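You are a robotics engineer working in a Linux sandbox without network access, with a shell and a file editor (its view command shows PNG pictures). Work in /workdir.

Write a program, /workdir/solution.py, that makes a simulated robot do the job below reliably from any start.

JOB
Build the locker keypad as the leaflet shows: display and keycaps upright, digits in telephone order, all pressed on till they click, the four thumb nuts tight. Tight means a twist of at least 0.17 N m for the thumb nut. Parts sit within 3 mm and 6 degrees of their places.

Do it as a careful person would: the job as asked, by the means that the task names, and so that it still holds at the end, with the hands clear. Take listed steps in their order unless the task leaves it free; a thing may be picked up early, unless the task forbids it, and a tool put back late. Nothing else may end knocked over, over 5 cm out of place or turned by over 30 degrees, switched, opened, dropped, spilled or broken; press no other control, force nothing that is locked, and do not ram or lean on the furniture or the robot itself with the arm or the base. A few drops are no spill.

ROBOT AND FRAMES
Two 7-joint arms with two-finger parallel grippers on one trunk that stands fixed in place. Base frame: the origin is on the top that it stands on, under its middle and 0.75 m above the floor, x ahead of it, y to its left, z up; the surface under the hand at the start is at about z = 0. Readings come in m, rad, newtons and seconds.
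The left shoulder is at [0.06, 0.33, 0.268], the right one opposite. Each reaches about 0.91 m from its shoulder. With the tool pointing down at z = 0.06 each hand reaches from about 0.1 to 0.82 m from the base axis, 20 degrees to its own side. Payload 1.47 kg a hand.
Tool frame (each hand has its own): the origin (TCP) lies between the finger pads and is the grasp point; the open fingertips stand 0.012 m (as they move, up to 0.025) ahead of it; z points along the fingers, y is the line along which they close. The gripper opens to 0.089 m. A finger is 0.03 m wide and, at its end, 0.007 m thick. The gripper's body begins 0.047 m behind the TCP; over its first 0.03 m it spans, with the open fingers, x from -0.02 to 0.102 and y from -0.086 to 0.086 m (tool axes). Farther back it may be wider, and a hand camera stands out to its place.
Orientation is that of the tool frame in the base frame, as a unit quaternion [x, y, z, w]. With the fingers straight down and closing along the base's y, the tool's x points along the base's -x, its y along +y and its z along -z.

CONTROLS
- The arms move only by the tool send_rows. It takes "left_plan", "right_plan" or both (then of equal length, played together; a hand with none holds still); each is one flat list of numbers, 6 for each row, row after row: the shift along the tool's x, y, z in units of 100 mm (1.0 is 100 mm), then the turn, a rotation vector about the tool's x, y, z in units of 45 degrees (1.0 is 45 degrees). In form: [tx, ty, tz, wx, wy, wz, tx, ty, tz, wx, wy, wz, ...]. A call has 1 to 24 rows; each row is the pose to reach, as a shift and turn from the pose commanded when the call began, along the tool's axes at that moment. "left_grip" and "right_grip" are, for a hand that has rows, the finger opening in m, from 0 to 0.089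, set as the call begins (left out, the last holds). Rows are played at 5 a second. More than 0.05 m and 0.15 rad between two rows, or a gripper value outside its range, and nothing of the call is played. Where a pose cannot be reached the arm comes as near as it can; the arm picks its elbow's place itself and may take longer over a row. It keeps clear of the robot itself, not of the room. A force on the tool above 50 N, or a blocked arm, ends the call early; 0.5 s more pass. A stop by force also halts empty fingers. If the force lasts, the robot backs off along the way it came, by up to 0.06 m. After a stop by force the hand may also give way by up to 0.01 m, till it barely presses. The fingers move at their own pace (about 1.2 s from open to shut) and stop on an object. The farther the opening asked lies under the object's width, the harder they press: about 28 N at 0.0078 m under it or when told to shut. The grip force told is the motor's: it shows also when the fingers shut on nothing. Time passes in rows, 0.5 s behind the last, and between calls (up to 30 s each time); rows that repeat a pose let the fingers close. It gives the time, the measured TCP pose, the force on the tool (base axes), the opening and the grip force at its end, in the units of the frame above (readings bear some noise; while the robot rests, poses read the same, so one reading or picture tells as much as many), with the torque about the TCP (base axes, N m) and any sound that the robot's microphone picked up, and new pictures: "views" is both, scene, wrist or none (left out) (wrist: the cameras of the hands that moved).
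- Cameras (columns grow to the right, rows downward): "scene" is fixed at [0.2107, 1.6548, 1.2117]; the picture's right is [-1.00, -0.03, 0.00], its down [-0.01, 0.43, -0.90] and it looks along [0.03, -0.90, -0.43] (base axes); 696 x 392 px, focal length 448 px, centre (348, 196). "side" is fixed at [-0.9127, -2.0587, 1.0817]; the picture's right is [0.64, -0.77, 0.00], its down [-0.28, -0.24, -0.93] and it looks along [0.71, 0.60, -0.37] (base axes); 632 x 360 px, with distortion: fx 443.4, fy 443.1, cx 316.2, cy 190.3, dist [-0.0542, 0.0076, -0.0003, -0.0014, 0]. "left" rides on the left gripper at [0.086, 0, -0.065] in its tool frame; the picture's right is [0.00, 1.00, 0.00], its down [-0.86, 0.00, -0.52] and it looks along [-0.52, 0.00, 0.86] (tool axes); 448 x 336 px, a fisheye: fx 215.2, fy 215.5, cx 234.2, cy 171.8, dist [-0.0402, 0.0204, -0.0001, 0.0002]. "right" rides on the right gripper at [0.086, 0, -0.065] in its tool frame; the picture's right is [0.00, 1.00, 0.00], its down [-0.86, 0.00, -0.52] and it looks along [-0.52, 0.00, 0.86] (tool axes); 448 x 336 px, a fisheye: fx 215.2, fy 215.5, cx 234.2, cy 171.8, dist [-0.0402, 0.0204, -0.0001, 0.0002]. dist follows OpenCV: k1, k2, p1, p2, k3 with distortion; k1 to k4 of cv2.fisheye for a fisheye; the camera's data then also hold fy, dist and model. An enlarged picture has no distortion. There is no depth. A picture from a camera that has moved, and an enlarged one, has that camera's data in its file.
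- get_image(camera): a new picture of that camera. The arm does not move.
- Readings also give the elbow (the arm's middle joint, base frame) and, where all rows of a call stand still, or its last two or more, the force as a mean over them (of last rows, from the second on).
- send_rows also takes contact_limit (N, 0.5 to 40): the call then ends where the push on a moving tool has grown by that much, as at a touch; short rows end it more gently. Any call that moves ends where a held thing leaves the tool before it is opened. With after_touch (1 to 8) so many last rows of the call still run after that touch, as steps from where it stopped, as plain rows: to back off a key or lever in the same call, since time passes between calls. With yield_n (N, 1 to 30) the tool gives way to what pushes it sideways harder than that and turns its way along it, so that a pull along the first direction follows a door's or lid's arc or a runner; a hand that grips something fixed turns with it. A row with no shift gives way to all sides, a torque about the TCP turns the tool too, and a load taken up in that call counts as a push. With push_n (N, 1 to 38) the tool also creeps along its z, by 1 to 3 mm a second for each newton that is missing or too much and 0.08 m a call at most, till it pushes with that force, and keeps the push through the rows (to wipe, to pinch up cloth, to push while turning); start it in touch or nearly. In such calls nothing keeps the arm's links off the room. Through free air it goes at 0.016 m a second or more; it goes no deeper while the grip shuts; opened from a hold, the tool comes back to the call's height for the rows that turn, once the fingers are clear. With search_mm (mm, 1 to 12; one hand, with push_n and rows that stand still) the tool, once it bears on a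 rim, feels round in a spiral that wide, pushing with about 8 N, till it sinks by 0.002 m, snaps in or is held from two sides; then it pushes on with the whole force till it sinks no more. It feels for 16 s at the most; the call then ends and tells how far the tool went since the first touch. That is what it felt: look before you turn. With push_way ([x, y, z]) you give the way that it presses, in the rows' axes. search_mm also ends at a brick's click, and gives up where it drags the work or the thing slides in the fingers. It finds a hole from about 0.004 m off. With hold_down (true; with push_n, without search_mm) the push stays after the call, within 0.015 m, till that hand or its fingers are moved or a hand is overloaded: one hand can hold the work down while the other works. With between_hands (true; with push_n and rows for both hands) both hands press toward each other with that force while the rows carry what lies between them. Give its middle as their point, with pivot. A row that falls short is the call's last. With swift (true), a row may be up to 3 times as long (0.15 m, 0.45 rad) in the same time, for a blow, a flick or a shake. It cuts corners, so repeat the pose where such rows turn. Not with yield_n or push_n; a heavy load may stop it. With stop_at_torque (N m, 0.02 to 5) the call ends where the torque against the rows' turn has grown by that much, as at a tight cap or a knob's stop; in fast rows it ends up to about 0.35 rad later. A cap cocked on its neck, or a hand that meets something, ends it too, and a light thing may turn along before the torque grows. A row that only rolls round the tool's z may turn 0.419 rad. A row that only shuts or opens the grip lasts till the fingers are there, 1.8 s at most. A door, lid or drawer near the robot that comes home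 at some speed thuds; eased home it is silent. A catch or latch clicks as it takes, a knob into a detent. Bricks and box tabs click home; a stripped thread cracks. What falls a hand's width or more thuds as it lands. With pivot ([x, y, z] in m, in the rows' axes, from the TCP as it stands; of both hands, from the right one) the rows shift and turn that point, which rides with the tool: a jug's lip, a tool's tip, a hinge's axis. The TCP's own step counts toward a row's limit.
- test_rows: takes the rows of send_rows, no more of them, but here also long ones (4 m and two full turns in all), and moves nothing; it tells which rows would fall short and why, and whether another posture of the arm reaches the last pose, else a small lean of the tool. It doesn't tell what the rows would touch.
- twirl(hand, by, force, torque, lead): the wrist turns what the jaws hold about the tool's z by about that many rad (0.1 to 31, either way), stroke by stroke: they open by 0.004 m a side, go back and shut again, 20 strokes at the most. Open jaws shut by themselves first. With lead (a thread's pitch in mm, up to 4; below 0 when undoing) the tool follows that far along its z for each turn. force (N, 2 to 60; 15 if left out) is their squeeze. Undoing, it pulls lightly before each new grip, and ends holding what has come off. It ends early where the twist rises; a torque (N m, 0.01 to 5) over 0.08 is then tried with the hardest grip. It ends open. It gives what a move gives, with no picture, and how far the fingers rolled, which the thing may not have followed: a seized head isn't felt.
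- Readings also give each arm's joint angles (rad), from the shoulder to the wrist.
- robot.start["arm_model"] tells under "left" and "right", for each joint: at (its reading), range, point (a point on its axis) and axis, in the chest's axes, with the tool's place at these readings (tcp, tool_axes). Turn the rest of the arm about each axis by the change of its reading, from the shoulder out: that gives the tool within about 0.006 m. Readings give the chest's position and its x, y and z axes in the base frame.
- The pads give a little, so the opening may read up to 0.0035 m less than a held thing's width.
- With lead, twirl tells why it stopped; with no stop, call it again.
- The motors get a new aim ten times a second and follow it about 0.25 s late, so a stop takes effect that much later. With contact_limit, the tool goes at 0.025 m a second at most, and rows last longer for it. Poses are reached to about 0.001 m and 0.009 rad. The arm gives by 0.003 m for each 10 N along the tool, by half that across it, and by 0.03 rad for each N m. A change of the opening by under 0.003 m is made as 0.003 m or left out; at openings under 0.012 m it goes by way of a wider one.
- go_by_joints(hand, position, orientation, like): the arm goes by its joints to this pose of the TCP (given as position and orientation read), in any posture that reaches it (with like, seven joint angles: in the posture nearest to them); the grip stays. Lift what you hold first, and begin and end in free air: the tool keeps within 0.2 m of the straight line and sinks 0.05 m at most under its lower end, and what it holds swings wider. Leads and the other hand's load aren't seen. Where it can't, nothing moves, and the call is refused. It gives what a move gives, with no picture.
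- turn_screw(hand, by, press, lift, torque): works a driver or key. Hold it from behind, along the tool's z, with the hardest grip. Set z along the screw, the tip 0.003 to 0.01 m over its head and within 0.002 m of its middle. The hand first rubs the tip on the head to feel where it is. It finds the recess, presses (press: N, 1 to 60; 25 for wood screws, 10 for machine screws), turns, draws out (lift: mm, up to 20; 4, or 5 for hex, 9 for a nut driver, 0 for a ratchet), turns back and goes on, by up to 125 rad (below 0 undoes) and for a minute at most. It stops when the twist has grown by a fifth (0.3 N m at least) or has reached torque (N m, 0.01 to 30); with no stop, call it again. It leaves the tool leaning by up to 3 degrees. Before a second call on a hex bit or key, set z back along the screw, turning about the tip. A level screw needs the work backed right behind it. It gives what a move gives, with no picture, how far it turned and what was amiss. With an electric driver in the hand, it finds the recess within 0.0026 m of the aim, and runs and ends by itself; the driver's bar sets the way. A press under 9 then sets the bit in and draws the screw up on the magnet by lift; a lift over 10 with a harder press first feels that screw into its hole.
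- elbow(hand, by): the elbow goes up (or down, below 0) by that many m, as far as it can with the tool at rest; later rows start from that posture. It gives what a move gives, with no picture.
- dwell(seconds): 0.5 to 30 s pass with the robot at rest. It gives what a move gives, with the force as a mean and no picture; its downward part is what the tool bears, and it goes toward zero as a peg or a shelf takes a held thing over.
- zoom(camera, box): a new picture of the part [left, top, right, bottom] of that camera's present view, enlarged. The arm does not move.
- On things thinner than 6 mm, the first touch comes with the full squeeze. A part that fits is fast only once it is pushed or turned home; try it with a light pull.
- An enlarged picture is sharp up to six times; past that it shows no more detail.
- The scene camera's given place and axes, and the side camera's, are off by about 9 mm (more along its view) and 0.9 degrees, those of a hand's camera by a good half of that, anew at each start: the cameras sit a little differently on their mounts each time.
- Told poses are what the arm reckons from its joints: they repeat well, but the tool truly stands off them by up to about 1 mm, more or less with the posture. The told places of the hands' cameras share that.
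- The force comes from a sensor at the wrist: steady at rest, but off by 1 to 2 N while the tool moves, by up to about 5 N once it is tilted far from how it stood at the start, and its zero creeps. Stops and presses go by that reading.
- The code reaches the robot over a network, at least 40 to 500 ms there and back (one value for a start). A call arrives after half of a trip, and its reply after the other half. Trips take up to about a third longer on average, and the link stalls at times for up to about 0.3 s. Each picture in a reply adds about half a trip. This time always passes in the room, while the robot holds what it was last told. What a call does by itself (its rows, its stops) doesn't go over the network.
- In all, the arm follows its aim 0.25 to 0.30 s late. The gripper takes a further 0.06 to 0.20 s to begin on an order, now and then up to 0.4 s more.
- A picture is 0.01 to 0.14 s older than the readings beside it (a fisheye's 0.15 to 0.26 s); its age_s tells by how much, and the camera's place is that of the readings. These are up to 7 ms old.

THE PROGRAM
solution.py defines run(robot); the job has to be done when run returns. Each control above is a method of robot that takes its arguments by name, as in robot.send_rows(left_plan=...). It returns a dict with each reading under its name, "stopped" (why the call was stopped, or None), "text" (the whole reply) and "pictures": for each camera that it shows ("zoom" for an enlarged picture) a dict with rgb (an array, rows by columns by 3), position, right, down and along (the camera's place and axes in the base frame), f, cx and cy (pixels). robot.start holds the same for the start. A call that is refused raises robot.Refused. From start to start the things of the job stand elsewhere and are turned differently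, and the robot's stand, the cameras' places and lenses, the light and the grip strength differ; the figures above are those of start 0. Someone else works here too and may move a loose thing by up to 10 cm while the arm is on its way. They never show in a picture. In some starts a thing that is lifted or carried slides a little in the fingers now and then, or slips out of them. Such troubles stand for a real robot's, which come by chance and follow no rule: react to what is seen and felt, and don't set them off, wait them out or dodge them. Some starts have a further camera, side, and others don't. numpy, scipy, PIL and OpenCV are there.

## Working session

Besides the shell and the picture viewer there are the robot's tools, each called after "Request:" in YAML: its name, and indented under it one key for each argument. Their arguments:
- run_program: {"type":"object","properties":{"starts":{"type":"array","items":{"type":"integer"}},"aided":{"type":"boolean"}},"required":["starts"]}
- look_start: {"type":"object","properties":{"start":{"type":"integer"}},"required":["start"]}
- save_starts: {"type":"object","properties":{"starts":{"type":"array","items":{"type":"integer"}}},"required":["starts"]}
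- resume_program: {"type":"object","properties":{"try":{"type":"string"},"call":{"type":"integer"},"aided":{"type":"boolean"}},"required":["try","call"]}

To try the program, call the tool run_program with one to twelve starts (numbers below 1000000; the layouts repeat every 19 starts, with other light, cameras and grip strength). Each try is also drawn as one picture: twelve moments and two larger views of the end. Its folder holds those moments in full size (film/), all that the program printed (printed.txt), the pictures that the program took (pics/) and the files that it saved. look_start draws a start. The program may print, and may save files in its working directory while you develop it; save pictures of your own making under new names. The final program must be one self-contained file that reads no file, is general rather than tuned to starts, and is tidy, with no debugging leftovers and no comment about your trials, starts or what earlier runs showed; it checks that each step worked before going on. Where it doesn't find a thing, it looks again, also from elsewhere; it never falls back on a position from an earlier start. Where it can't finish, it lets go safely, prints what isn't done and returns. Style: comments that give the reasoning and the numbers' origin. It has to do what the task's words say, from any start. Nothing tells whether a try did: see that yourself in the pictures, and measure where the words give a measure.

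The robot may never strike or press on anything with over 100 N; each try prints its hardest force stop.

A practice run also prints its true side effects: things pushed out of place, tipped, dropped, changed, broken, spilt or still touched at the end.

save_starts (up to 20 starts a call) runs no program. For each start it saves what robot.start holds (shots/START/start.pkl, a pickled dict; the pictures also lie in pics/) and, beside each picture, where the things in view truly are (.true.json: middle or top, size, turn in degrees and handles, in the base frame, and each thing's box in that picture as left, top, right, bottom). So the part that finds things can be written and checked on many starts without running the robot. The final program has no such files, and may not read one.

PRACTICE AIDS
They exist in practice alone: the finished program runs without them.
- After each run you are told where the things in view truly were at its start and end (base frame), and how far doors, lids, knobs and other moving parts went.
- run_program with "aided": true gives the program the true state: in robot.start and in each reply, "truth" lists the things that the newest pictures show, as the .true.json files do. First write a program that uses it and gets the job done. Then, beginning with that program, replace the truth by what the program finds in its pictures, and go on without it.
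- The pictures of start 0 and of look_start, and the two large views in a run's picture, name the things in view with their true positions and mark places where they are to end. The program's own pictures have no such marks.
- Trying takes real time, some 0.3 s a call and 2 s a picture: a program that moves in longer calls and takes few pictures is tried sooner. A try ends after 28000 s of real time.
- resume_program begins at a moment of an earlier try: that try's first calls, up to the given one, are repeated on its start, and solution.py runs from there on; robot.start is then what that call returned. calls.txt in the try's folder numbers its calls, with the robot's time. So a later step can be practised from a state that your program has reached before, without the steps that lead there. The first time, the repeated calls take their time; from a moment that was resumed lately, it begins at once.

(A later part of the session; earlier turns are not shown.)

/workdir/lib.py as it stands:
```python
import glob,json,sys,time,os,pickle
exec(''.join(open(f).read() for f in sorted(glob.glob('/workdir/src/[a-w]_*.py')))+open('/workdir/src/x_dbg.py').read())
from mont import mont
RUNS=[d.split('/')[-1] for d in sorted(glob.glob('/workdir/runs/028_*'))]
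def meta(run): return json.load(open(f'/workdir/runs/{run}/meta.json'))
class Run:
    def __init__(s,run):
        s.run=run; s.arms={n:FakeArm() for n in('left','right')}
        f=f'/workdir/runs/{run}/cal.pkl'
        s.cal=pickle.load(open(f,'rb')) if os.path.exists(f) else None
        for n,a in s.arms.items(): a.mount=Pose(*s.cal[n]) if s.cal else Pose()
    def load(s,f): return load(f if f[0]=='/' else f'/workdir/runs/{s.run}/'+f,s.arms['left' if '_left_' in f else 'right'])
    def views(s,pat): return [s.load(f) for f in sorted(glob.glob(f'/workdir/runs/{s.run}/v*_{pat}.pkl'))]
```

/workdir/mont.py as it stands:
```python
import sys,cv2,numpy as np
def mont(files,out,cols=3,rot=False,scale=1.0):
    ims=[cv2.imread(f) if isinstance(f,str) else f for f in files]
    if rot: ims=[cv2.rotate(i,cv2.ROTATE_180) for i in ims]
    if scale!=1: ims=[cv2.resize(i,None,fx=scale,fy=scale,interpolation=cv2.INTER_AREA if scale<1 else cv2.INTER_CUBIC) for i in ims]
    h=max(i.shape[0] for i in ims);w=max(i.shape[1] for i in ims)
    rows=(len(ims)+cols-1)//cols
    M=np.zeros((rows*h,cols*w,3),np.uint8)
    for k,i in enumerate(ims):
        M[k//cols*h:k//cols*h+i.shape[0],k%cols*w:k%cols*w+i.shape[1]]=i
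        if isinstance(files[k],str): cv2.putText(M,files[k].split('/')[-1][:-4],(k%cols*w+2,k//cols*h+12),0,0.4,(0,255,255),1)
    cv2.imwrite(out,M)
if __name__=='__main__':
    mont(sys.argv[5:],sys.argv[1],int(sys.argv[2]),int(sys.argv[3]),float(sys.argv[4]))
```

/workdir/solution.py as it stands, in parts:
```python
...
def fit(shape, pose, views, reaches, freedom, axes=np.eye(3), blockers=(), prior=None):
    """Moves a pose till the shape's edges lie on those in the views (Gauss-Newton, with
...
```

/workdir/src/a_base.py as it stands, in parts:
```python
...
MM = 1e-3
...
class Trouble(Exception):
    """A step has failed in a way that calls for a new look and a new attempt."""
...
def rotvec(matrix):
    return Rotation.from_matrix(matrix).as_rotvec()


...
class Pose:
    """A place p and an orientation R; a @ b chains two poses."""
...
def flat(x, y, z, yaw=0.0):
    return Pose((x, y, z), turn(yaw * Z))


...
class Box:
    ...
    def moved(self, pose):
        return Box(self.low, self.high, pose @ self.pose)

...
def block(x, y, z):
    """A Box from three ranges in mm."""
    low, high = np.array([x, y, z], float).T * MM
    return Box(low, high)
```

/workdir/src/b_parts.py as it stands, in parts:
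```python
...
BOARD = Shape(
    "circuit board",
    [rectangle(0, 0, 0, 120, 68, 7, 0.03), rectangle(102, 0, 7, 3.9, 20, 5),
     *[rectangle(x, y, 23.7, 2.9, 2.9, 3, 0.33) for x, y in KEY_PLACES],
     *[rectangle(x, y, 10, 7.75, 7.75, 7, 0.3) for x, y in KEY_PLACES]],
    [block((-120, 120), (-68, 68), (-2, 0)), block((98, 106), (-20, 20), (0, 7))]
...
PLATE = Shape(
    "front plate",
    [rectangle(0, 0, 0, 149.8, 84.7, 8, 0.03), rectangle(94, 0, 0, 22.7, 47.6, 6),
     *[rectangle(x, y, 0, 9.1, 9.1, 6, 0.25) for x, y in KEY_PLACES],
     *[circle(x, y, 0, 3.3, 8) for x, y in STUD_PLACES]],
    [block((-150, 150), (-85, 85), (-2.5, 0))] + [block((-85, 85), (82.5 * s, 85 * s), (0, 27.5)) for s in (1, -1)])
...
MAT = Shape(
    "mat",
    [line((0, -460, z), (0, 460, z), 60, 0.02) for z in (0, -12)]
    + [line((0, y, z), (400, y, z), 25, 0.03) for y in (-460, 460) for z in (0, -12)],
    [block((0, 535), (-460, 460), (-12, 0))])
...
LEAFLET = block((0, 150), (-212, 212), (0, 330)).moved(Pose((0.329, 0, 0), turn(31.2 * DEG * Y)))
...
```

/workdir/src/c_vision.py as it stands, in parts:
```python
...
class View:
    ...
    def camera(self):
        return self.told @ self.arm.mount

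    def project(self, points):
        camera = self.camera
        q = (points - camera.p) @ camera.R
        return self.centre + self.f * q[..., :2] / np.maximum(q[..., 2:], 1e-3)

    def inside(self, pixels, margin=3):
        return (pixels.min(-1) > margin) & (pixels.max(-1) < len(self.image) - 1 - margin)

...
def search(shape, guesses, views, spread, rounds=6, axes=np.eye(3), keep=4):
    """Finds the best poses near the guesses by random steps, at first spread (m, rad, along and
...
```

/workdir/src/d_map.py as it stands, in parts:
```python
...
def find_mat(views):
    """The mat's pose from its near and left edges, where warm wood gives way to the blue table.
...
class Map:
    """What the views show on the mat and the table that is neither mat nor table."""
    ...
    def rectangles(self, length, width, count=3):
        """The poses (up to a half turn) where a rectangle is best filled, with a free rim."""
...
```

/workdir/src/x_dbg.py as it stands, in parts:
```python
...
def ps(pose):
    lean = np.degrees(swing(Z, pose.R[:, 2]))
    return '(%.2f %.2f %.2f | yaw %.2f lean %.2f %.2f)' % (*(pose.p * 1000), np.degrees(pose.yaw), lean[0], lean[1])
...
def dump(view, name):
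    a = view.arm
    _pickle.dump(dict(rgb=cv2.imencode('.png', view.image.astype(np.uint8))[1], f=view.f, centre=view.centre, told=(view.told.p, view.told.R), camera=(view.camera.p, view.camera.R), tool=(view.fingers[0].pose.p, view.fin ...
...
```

View /workdir/v/m.png

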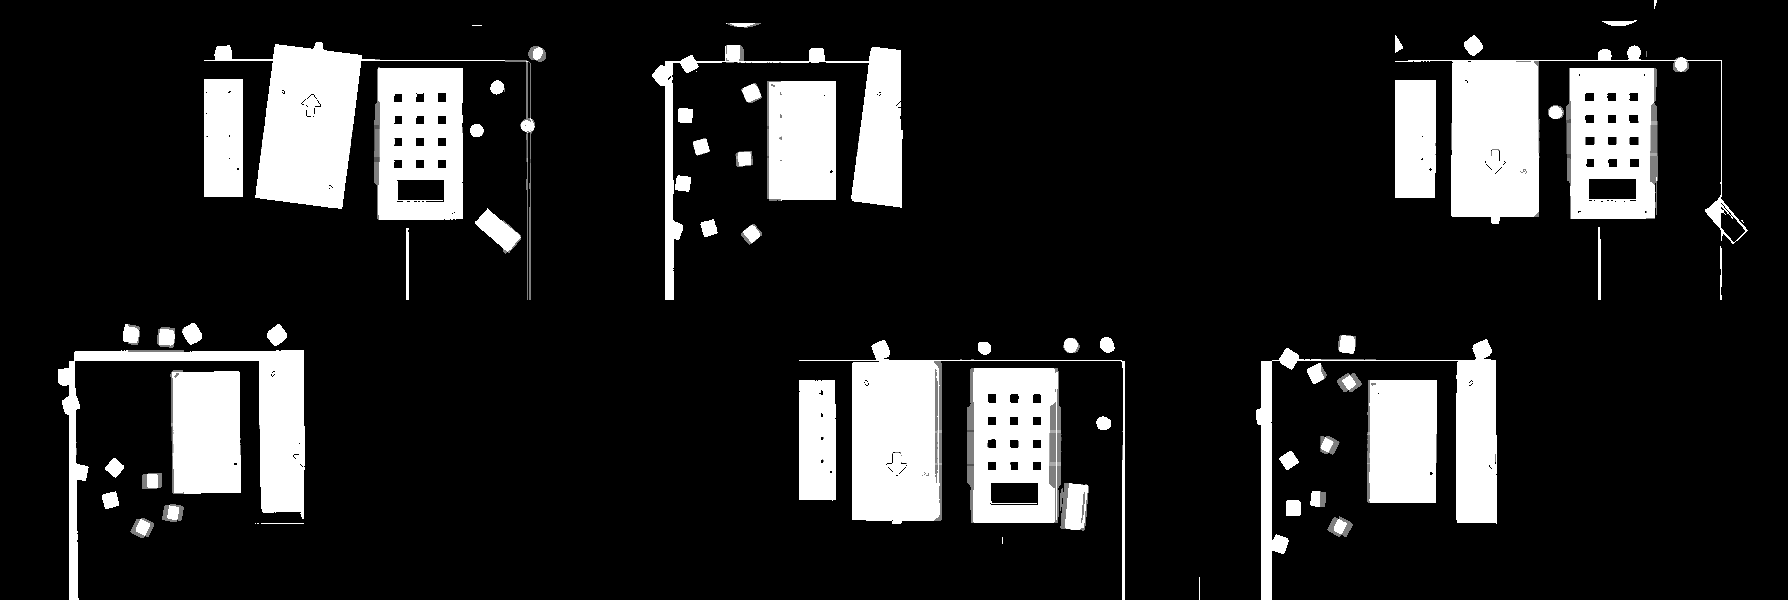

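```bash
cd /workdir; cat >> src/d_map.py <<'E'


def find_big(shape, size, height, views, chart):
    """The pose of the housing, board or plate, which lies flat with its origin about this high."""
    best = 0.0, None
    for guess in chart.rectangles(*size):
        for half_turn in (0, np.pi):
            pose = flat(*guess.p[:2], height, guess.yaw + half_turn)
            near = [view for view in views if view.inside(view.project(pose.p), -100)]
            if near:
                pose = search(shape, [pose], near, np.array([4 * MM, 4 * MM, 3 * MM, 0, 0, 0.025]), rounds=3, keep=1)[0]
                pose, share = fit(shape, pose, near, (3, 2, 1.5), ON_A_SURFACE * [1, 1, 20, 3, 3, 1])
                best = max(best, (share, pose), key=lambda pair: pair[0])
        if best[0] > 0.7:
            break
    if best[0] < 0.55:
        raise Trouble(f"the {shape.name} was not found")
    return best[1]


def calibrate(arm, shape, pose, height, views, others):
    """Finds how the camera truly sits on the hand from views of one part with the hand turned
    several ways: a shift of the camera makes the part seem to wander as the hand turns."""
    rows, places = [], []
    for view in views:
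        seen = search(shape, [pose], [view], np.array([9 * MM, 9 * MM, 4 * MM, 0, 0, 0.01]), rounds=5, keep=1)[0]
        seen, share = fit(shape, seen, [view], (4, 2, 1.5), ANYHOW * [2, 2, 2, 0.1, 0.1, 0.2])
        if share > 0.55:
            rows.append(np.c_[np.eye(3)[:, :2], -view.camera.R])
            places.append(seen.p - height * Z)
    if len(rows) < 3:
        raise Trouble(f"the {arm.name} camera saw too little of the {shape.name}")
    x, y, *shift = np.linalg.lstsq(np.vstack(rows), np.concatenate(places), rcond=None)[0]
    arm.mount = arm.mount @ Pose(shift)
    return fit(shape, flat(x, y, height, pose.yaw), views + others, (6, 4, 3, 2, 1.5),
               ON_A_SURFACE * [1, 1, 0.1, 0.1, 0.1, 1], calibrate=arm)
E
cat > t2.py <<'E'
from lib import *
COLS=[block((-10,130),(s*260,s*400),(0,300)) for s in(1,-1)]+[block((-20,130),(-70,70),(0,100))]
for r in RUNS:
    D=Run(r); t0=time.process_time()
    for a in D.arms.values(): a.mount=Pose()
    L=D.views('left_survey'); R=D.views('right_survey')
    mat=find_mat(L[:4])
    for name,vs,shape,z,size in(('left',L,PLATE,0.0225,(0.3,0.17)),('right',R,BOARD,0.014,(0.24,0.136))):
        arm=D.arms[name]; arm.name=name
        M=Map(vs,mat,[LEAFLET.moved(mat)]+COLS)
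        p=find_big(shape,size,z,vs,M)
        cv=D.views(name+'_cal')
        p,s=calibrate(arm,shape,p,z,cv,vs)
        print(r[-2:],name,len(cv),ps(p),round(s,2),arm.mount.p*1000,np.degrees(rotvec(arm.mount.R)))
        print('      ',' '.join(str(np.round((fit(shape,p,[v],(3,1.5),ANYHOW)[0].p-p.p)*1000,1)) for v in cv))
    mat=find_mat(L[:4]); mat2,s=fit(MAT,mat,L+R,(4,2,1.5),ON_A_SURFACE); print('   mat',ps(mat),ps(mat2),round(s,2),round(time.process_time()-t0,1))
    pickle.dump({**{n:(a.mount.p,a.mount.R) for n,a in D.arms.items()},'mat':(mat2.p,mat2.R)},open(f'runs/{r}/cal.pkl','wb'))
E
python3 t2.py
```

```text
19 left 6 (370.16 214.96 22.49 | yaw 0.00 lean 0.00 0.00) 0.92 [-1.85  1.32 -6.5 ] [0.16 0.09 0.6 ]
       [ 0.4  0.2 -0. ] [-0.1 -0.1  0.1] [-0.6 -1.4  0.2] [-0.2 -0.  -0.3] [0.1 0.2 0.1] [-0.1 -0.2 -0.1]
19 right 6 (360.57 -208.92 14.00 | yaw -0.02 lean -0.00 -0.00) 0.93 [-4.27  1.63 -4.27] [ 0.26 -0.46  0.32]
       [ 0.4 -0.1  0. ] [0.  0.1 0. ] [-0.3 -0.9  0.2] [-0.2 -0.  -0.6] [ 0.3 -0.   0.2] [-0.2  0.1 -0.3]
   mat (200.94 -30.31 11.86 | yaw 0.02 lean -0.06 0.03) (201.39 -30.87 11.90 | yaw 0.06 lean -0.02 0.00) 0.65 9.8
21 left 6 (369.91 316.08 22.51 | yaw 0.18 lean 0.00 0.00) 0.93 [ 2.44  1.09 -7.79] [0.25 0.77 0.06]
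       [ 0.1 -0.3 -0.2] [-0.4 -0.2  0.6] [-0.1  0.1  0.6] [-0.1  0.1 -0.1] [-0.   0.4 -0.2] [ 0.3 -0.4  0.2]
21 right 6 (360.18 -110.11 14.00 | yaw 0.39 lean 0.00 -0.00) 0.8 [ 2.01 -0.6   6.32] [0.05 0.05 0.48]
       [ 0.5  1.  -0.1] [-0.1 -0.   0.4] [-0.1 -0.2 -0.2] [-0.2 -0.1 -0. ] [0.1 0.2 0.1] [-1.5 -0.5  0.4]
   mat (201.55 70.79 11.99 | yaw 0.08 lean -0.00 -0.00) (201.48 70.89 11.99 | yaw 0.07 lean -0.00 -0.00) 0.63 8.9
24 left 6 (370.15 314.64 22.50 | yaw 0.21 lean -0.00 0.00) 0.89 [-2.81  1.71  3.5 ] [ 0.29 -0.09 -0.32]
       [-0.   0.1  0.1] [ 0.2 -0.   0.3] [-0.2 -0.3  0.3] [-0.2 -0.1  0.2] [ 0.3  0.5 -0.1] [-0.3  0.1  0.4]
24 right 6 (360.79 -109.71 14.00 | yaw -0.03 lean 0.00 -0.00) 0.95 [ 4.99  1.14 10.77] [-0.39 -0.18  0.02]
       [-0.1  0.   0.3] [0.1 0.4 0.2] [-0.1 -0.1 -0. ] [-0.  -0.1 -0.1] [ 0.1 -0.1  0.2] [ 0.1 -0.4  0.2]
   mat (201.08 69.18 12.00 | yaw 0.01 lean -0.01 0.00) (201.37 69.20 11.99 | yaw 0.09 lean -0.01 0.00) 0.57 8.9
28 left 6 (370.39 314.58 22.51 | yaw 0.04 lean -0.00 -0.00) 0.97 [ 5.62 -3.   -1.47] [-0.4   0.32 -0.18]
       [ 0.2 -0.2 -0.1] [-0.1  0.2  0.1] [-0.2  0.1  0.3] [0.1 0.2 0.1] [-0.1 -0.  -0.2] [ 0.2 -0.2 -0.2]
28 right 6 (360.49 -108.82 14.00 | yaw -0.05 lean 0.00 -0.00) 0.98 [-0.53  2.61  6.71] [0.28 0.49 0.3 ]
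       [-0.1  0.   0.1] [-0.   0.1  0.1] [ 0.1 -0.4 -0.4] [-0.1  0.1 -0.3] [-0.  -0.3  0.1] [ 0.1 -0.1  0.2]
   mat (201.39 69.08 12.00 | yaw 0.01 lean -0.01 0.00) (201.51 69.08 12.00 | yaw 0.02 lean -0.02 0.00) 0.7 8.7
30 left 6 (370.41 314.70 22.50 | yaw 0.19 lean -0.00 0.00) 0.95 [ 0.54 -1.49  1.57] [ 0.08  0.15 -0.11]
       [-0.   0.   0.2] [-0.  -0.1  0. ] [ 0.  -0.1  0.2] [ 0.   0.5 -0.4] [ 0.1 -0.  -0.1] [-0.1 -0.4 -0.1]
30 right 6 (360.36 -109.19 13.99 | yaw -0.26 lean 0.00 -0.00) 0.83 [ 2.99 -2.63 -4.47] [-0.11  0.15 -0.36]
       [ 0.5 -1.2  0.7] [-0.   0.3 -0.8] [-0.2 -0.1 -0.2] [-0.1 -0.1  0.3] [-0.   0.   0.2] [ 0.7 -0.4  0.5]
   mat (201.51 69.48 12.00 | yaw 0.03 lean 0.00 -0.00) (201.27 69.67 11.99 | yaw -0.01 lean -0.00 0.00) 0.66 8.7
31 left 6 (370.35 415.25 22.49 | yaw 0.15 lean -0.00 -0.00) 0.91 [  0.84  -0.05 -10.48] [-0.1  -0.51 -0.05]
       [0.  0.5 0. ] [-0.  -0.3 -0.4] [-0.   0.1  0. ] [-0.  -0.   0.2] [0.1 0.  0.1] [0.2 0.2 0.2]
31 right 6 (358.64 -9.61 14.01 | yaw 0.02 lean -0.00 0.00) 0.97 [-2.49 -2.6   6.68] [-0.23  0.25 -0.43]
       [0.4 0.1 0.2] [ 0.1 -0.2 -0.1] [-0.3 -0.1 -0.3] [ 0.1 -0.   0.3] [ 0.   0.1 -0. ] [-0.   0.1 -0.2]
   mat (201.78 170.43 11.99 | yaw 0.12 lean 0.01 0.00) (201.70 170.49 11.98 | yaw 0.11 lean 0.02 0.01) 0.72 9.3
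33 left 6 (369.34 214.87 22.50 | yaw 0.24 lean 0.00 0.00) 0.96 [  0.03  -1.63 -11.03] [ 0.46 -0.21 -0.12]
       [ 0.  -0.1  0. ] [ 0.1  0.2 -0.3] [-0.3 -0.2  0.2] [0.3 0.2 0.3] [-0.  -0.1  0.2] [ 0.1 -0.  -0.1]
33 right 6 (360.61 -209.46 14.00 | yaw 0.03 lean 0.00 0.00) 0.89 [ 1.68  3.73 -0.12] [-0.39 -0.34  0.15]
       [ 0.   0.2 -0.2] [-0.  -0.2 -0.1] [ 0.1 -0.1 -0.6] [-0.  -0.7 -0.1] [0.1 0.  0.1] [-0.   0.3  0.2]
   mat (201.04 -31.25 11.95 | yaw 0.24 lean -0.02 0.01) (200.43 -31.06 11.95 | yaw 0.18 lean -0.05 0.02) 0.74 8.8
34 left 6 (370.31 165.66 22.49 | yaw -0.12 lean 0.00 0.00) 0.88 [ 1.82 -5.85  5.41] [-0.32 -0.19  0.79]
       [ 0.   0.5 -0.5] [ 0.1 -0.6 -0. ] [-0.1 -0.4 -0.1] [-0.1  0.1 -0.4] [0.1 0.3 0.4] [ 0.  -0.   0.1]
34 right 6 (359.40 -259.36 14.00 | yaw 0.01 lean -0.00 -0.00) 0.92 [ 0.27 -4.14  1.19] [-0.26 -0.21 -0.01]
       [ 0.4 -0.1  0.1] [-0.3  0.   0.1] [-0.2 -0.7 -0.5] [-0.1 -0.1 -0.5] [ 0.1  0.  -0.1] [-0.   0.6 -0.2]
   mat (201.16 -79.98 11.98 | yaw -0.04 lean -0.01 -0.00) (200.87 -79.75 11.95 | yaw -0.09 lean -0.02 -0.00) 0.78 8.8
35 left 6 (370.23 414.87 22.51 | yaw 0.05 lean -0.00 0.00) 0.95 [-2.52 -3.58 -2.54] [ 0.26  0.34 -0.52]
       [ 0.1 -0.2 -0.1] [ 0.   0.3 -0.2] [-0.2  0.2  0.2] [ 0.2  0.1 -0.2] [-0.1  0.1 -0.4] [ 0.  -0.1  0.3]
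35 right 6 (358.45 -9.86 14.02 | yaw 0.05 lean -0.00 0.00) 0.94 [-4.84  6.61  1.03] [ 0.45  0.19 -0.34]
       [-0.   0.3  0.1] [-0.1 -0.2  0.3] [ 0.2 -0.4 -0.2] [ 0.1 -0.   0.1] [-0.1  0.1  0.1] [ 0.   0.1 -0.4]
   mat (201.17 168.79 11.99 | yaw 0.02 lean -0.01 -0.00) (200.24 169.47 11.99 | yaw -0.18 lean -0.02 -0.01) 0.68 9.6
36 left 6 (369.91 314.89 22.50 | yaw -0.07 lean 0.00 0.00) 0.95 [4.42 0.18 3.43] [-0.03  0.21 -0.17]
       [-0.2  0.  -0.1] [ 0.1 -0.2  0.3] [-0.  -0.2  0.5] [ 0.1 -0.1  0.2] [-0.1  0.  -0. ] [0.1 0.3 0. ]
36 right 6 (360.90 -109.14 14.01 | yaw -0.15 lean 0.00 0.00) 0.92 [2.57 4.05 7.55] [-0.34  0.15  0.13]
       [0.  0.1 0. ] [0.  0.1 0.1] [-0.2 -0.7 -0.3] [ 0.1 -0.1  0.1] [-0.4  0.  -0.1] [ 0.4 -0.1 -0.3]
   mat (200.95 68.81 12.00 | yaw 0.03 lean -0.01 0.00) (201.22 68.42 11.99 | yaw 0.11 lean -0.01 0.00) 0.59 9.8
```

```bash
cd /workdir && ls && wc -l src/*.py && cat mk.sh && cat src/a_base.py src/b_parts.py
```

```text
calL7.pkl
calR7.pkl
exp.py
g1.py
g2.py
g3.py
g4.py
g5.py
lib.py
lib0.py
mk.sh
mont.py
old
pics
runs
shots
solution.py
src
start0
t1.py
t2.py
tr.py
tr2.py
v
vis.py
  131 src/a_base.py
  108 src/b_parts.py
  173 src/c_vision.py
  138 src/d_arm.py
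  143 src/d_map.py
   25 src/e_bench.py
   15 src/x_data.py
   39 src/x_dbg.py
   13 src/x_seven.py
  785 total
#!/bin/bash
cd /workdir; cat src/[a-w]_*.py src/x_*.py ${1:-exp.py} > solution.py; python3 -c "import ast;ast.parse(open('solution.py').read())"
import functools
import itertools

import cv2
import numpy as np
from scipy import ndimage
from scipy.optimize import least_squares
from scipy.spatial.transform import Rotation

MM = 1e-3
DEG = np.pi / 180
X, Y, Z = np.eye(3)


class Trouble(Exception):
    """A step has failed in a way that calls for a new look and a new attempt."""


# ---------------------------------------------------------------- geometry

def unit(v):
    return v / np.maximum(np.linalg.norm(v, axis=-1, keepdims=True), 1e-12)


def turn(rotvec):
    return Rotation.from_rotvec(np.asarray(rotvec, float)).as_matrix()


def rotvec(matrix):
    return Rotation.from_matrix(matrix).as_rotvec()


def wrap(angle):
    return (angle + np.pi) % (2 * np.pi) - np.pi


def swing(a, b):
    """The shortest turn that takes the unit vector a to b, as a rotation vector."""
    axis = np.cross(a, b)
    return unit(axis) * np.arctan2(np.linalg.norm(axis), a @ b)


class Pose:
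    """A place p and an orientation R; a @ b chains two poses."""

    def __init__(self, p=(0, 0, 0), R=np.eye(3)):
        self.p, self.R = np.array(p, float), np.array(R, float)

    def __matmul__(self, other):
        return Pose(self.apply(other.p), self.R @ other.R)

    def apply(self, points):
        return np.asarray(points, float) @ self.R.T + self.p

    def inverse(self):
        return Pose(-self.R.T @ self.p, self.R.T)

    def shifted(self, by):
        return Pose(self.p + by, self.R)

    @property
    def yaw(self):
        return np.arctan2(self.R[1, 0] - self.R[0, 1], self.R[0, 0] + self.R[1, 1])

    @property
    def tilt(self):
        return np.arccos(np.clip(self.R[2, 2], -1, 1))


def flat(x, y, z, yaw=0.0):
    return Pose((x, y, z), turn(yaw * Z))


def gap(a, b):
    """Distance and angle between two poses."""
    return np.linalg.norm(a.p - b.p), np.linalg.norm(rotvec(a.R.T @ b.R))


FINGERS_DOWN = np.diag([-1.0, 1.0, -1.0])


def down(yaw, lean=0.0):
    """Tool orientation with the fingers down. At yaw 0 the camera is on the -x side;
    a positive lean turns about the closing line and lowers the camera."""
    return turn(yaw * Z) @ turn(-lean * Y) @ FINGERS_DOWN


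def lean_and_yaw(R):
    """Splits a tool orientation into a turn off the vertical and a yaw as in down()."""
    lean = swing(-Z, R[:, 2])
    return lean, Pose(R=turn(-lean) @ R @ FINGERS_DOWN).yaw


class Box:
    """A solid block, given by two opposite corners in the frame of a pose."""

    def __init__(self, low, high, pose=Pose()):
        self.low, self.high, self.pose = np.minimum(low, high), np.maximum(low, high), pose

    def moved(self, pose):
        return Box(self.low, self.high, pose @ self.pose)

    def corners(self):
        return self.pose.apply(list(itertools.product(*zip(self.low, self.high))))

    def distance(self, points):
        """How far the points are from the block; negative inside."""
        q = (points - self.pose.p) @ self.pose.R
        d = np.maximum(self.low - q, q - self.high)
        return np.linalg.norm(np.maximum(d, 0), axis=-1) + np.minimum(d.max(-1), 0)

    def hides(self, points, eye, shrink):
        """Which points the block covers as seen from the eye (slab test)."""
        q = (points - self.pose.p) @ self.pose.R
        d = (eye - points) @ self.pose.R
        d = np.where(abs(d) < 1e-9, 1e-9, d)
        a, b = (self.low + shrink - q) / d, (self.high - shrink - q) / d
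        enter, leave = np.minimum(a, b).max(-1), np.maximum(a, b).min(-1)
        return (leave > np.maximum(enter, 0)) & (enter < 1)

    def skin(self, step):
        """Points on the block's surface, no more than step apart."""
        axes = [np.linspace(a, b, int(np.ceil((b - a) / step)) + 1) for a, b in zip(self.low, self.high)]
        q = np.stack(np.meshgrid(*axes), -1).reshape(-1, 3)
        return self.pose.apply(q[(np.isclose(q, self.low) | np.isclose(q, self.high)).any(1)])


def block(x, y, z):
    """A Box from three ranges in mm."""
    low, high = np.array([x, y, z], float).T * MM
    return Box(low, high)


# ---------------------------------------------------------------- the parts
# Sizes are in mm, as measured on the parts with the hand cameras. Each part's x points to
# the top of the keypad, its y to the left and its z out of its face.

def line(a, b, count, margin=0.15):
    """Points along an edge, each with the edge's direction."""
    a, b = np.array(a, float) * MM, np.array(b, float) * MM
    along = np.linspace(margin, 1 - margin, count)[:, None]
    return np.c_[a + along * (b - a), np.tile(unit(b - a), (count, 1))]


def outline(corners, z, step, margin=0.15):
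    ends = zip(corners, corners[1:] + corners[:1])
    return np.vstack([line((*a, z), (*b, z), max(2, round(np.hypot(*np.subtract(a, b)) / step)), margin)
                      for a, b in ends])


def rectangle(x, y, z, half_x, half_y, step, margin=0.15):
    return outline([(x + half_x, y - half_y), (x + half_x, y + half_y),
                    (x - half_x, y + half_y), (x - half_x, y - half_y)], z, step, margin)


def circle(x, y, z, radius, count):
    a = np.arange(count) * 2 * np.pi / count
    return np.c_[np.c_[x + radius * np.cos(a), y + radius * np.sin(a), np.full(count, z)] * MM,
                 -np.sin(a), np.cos(a), np.zeros(count)]


class Shape:
    """What the camera should see of a part: sharp edges, thin bright lines, and the blocks
    that hide them and that the hand has to keep clear of."""

    def __init__(self, name, edges, solids, lines=()):
        self.name, self.solids = name, solids
        self.points = np.vstack([*edges, *lines])
        self.thin = np.arange(len(self.points)) >= sum(map(len, edges))

    def placed(self, pose):
        return [solid.moved(pose) for solid in self.solids]

    def seen_from(self, eye):
        """Edge points and directions in the part's frame, and which are thin lines."""
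        shown = ~hidden(self.points[:, :3], eye, self.solids)
        return self.points[shown], self.thin[shown]

    def edges_from(self, eyes, most):
        """Up to so many edge points, their directions and weights, for eyes that are near one another."""
        edges = self.seen_from(eyes.mean(0))[0].astype(np.float32)
        edges = edges[::len(edges) // most + 1]
        return edges[:, :3], edges[:, 3:], 1.0


def hidden(points, eye, solids, shrink=0.4 * MM):
    covered = np.zeros(points.shape[:-1], bool)
    for solid in solids:
        covered |= solid.hides(points, eye, shrink)
    return covered


KEY_ORDER = "123456789C0K"  # K is the green OK key
KEY_PLACES = [(40 - 44 * row, 44 - 44 * column) for row in range(4) for column in range(3)]
STUD_PLACES = [(137, 66), (137, -66), (-137, 66), (-137, -66)]

# The housing's origin is the middle of its underside.
HOUSING = Shape(
    "housing",
    [rectangle(0, 0, 26, 149.7, 84.7, 8, 0.03), rectangle(0, 0, 26, 124, 72, 8, 0.03),
     outline([(22.5, -7.1), (22.5, 7.1), (45, 7.1), (45, 20.3), (67.8, 0), (45, -20.3), (45, -7.1)], 6.3, 2.5),
     *[rectangle(x, 0, 11.7, 4.8, 59.6, 12) for x in (-90, 0, 90)]],
    [block((-150, 150), (72 * s, 85 * s), (0, 26)) for s in (1, -1)]
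    + [block((124 * s, 150 * s), (-85, 85), (0, 26)) for s in (1, -1)]
    + [block((-150, 150), (-85, 85), (0, 6)), block((150, 166), (-9, 9), (4, 22))]
    + [block((x - 3, x + 3), (y - 3, y + 3), (26, 41)) for x, y in STUD_PLACES])

# The board's origin is the middle of its upper face.
BOARD = Shape(
    "circuit board",
    [rectangle(0, 0, 0, 120, 68, 7, 0.03), rectangle(102, 0, 7, 3.9, 20, 5),
     *[rectangle(x, y, 23.7, 2.9, 2.9, 3, 0.33) for x, y in KEY_PLACES],
     *[rectangle(x, y, 10, 7.75, 7.75, 7, 0.3) for x, y in KEY_PLACES]],
    [block((-120, 120), (-68, 68), (-2, 0)), block((98, 106), (-20, 20), (0, 7))]
    + [block((x - 8, x + 8), (y - 8, y + 8), (0, 10)) for x, y in KEY_PLACES]
    + [block((x - 3, x + 3), (y - 3, y + 3), (10, 24)) for x, y in KEY_PLACES],
    [rectangle(94.1, 0, 0, 21.1, 45.9, 8), *[rectangle(x, y, 0, 10.4, 10.4, 7, 0.25) for x, y in KEY_PLACES]])

# The plate's origin is the middle of its upper face; a flange stands on each long side.
PLATE = Shape(
    "front plate",
    [rectangle(0, 0, 0, 149.8, 84.7, 8, 0.03), rectangle(94, 0, 0, 22.7, 47.6, 6),
     *[rectangle(x, y, 0, 9.1, 9.1, 6, 0.25) for x, y in KEY_PLACES],
     *[circle(x, y, 0, 3.3, 8) for x, y in STUD_PLACES]],
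    [block((-150, 150), (-85, 85), (-2.5, 0))] + [block((-85, 85), (82.5 * s, 85 * s), (0, 27.5)) for s in (1, -1)])

# The mat's origin is the middle of its near upper edge.
MAT = Shape(
    "mat",
    [line((0, -460, z), (0, 460, z), 60, 0.02) for z in (0, -12)]
    + [line((0, y, z), (400, y, z), 25, 0.03) for y in (-460, 460) for z in (0, -12)],
    [block((0, 535), (-460, 460), (-12, 0))])

# What stands round the mat, in its frame: the table, the leaflet (leaning back by 31 degrees),
# the parcel locker, the window sill and the wall.
TABLE = block((-250, 545), (-605, 605), (-50, -12))
LEAFLET = block((0, 150), (-212, 212), (0, 330)).moved(Pose((0.329, 0, 0), turn(31.2 * DEG * Y)))
ROOM = [TABLE, LEAFLET, block((85, 600), (-1500, -635), (-700, 1000)),
        block((450, 600), (-400, 800), (330, 450)), block((545, 700), (-1500, 1500), (-700, 1500))]
```

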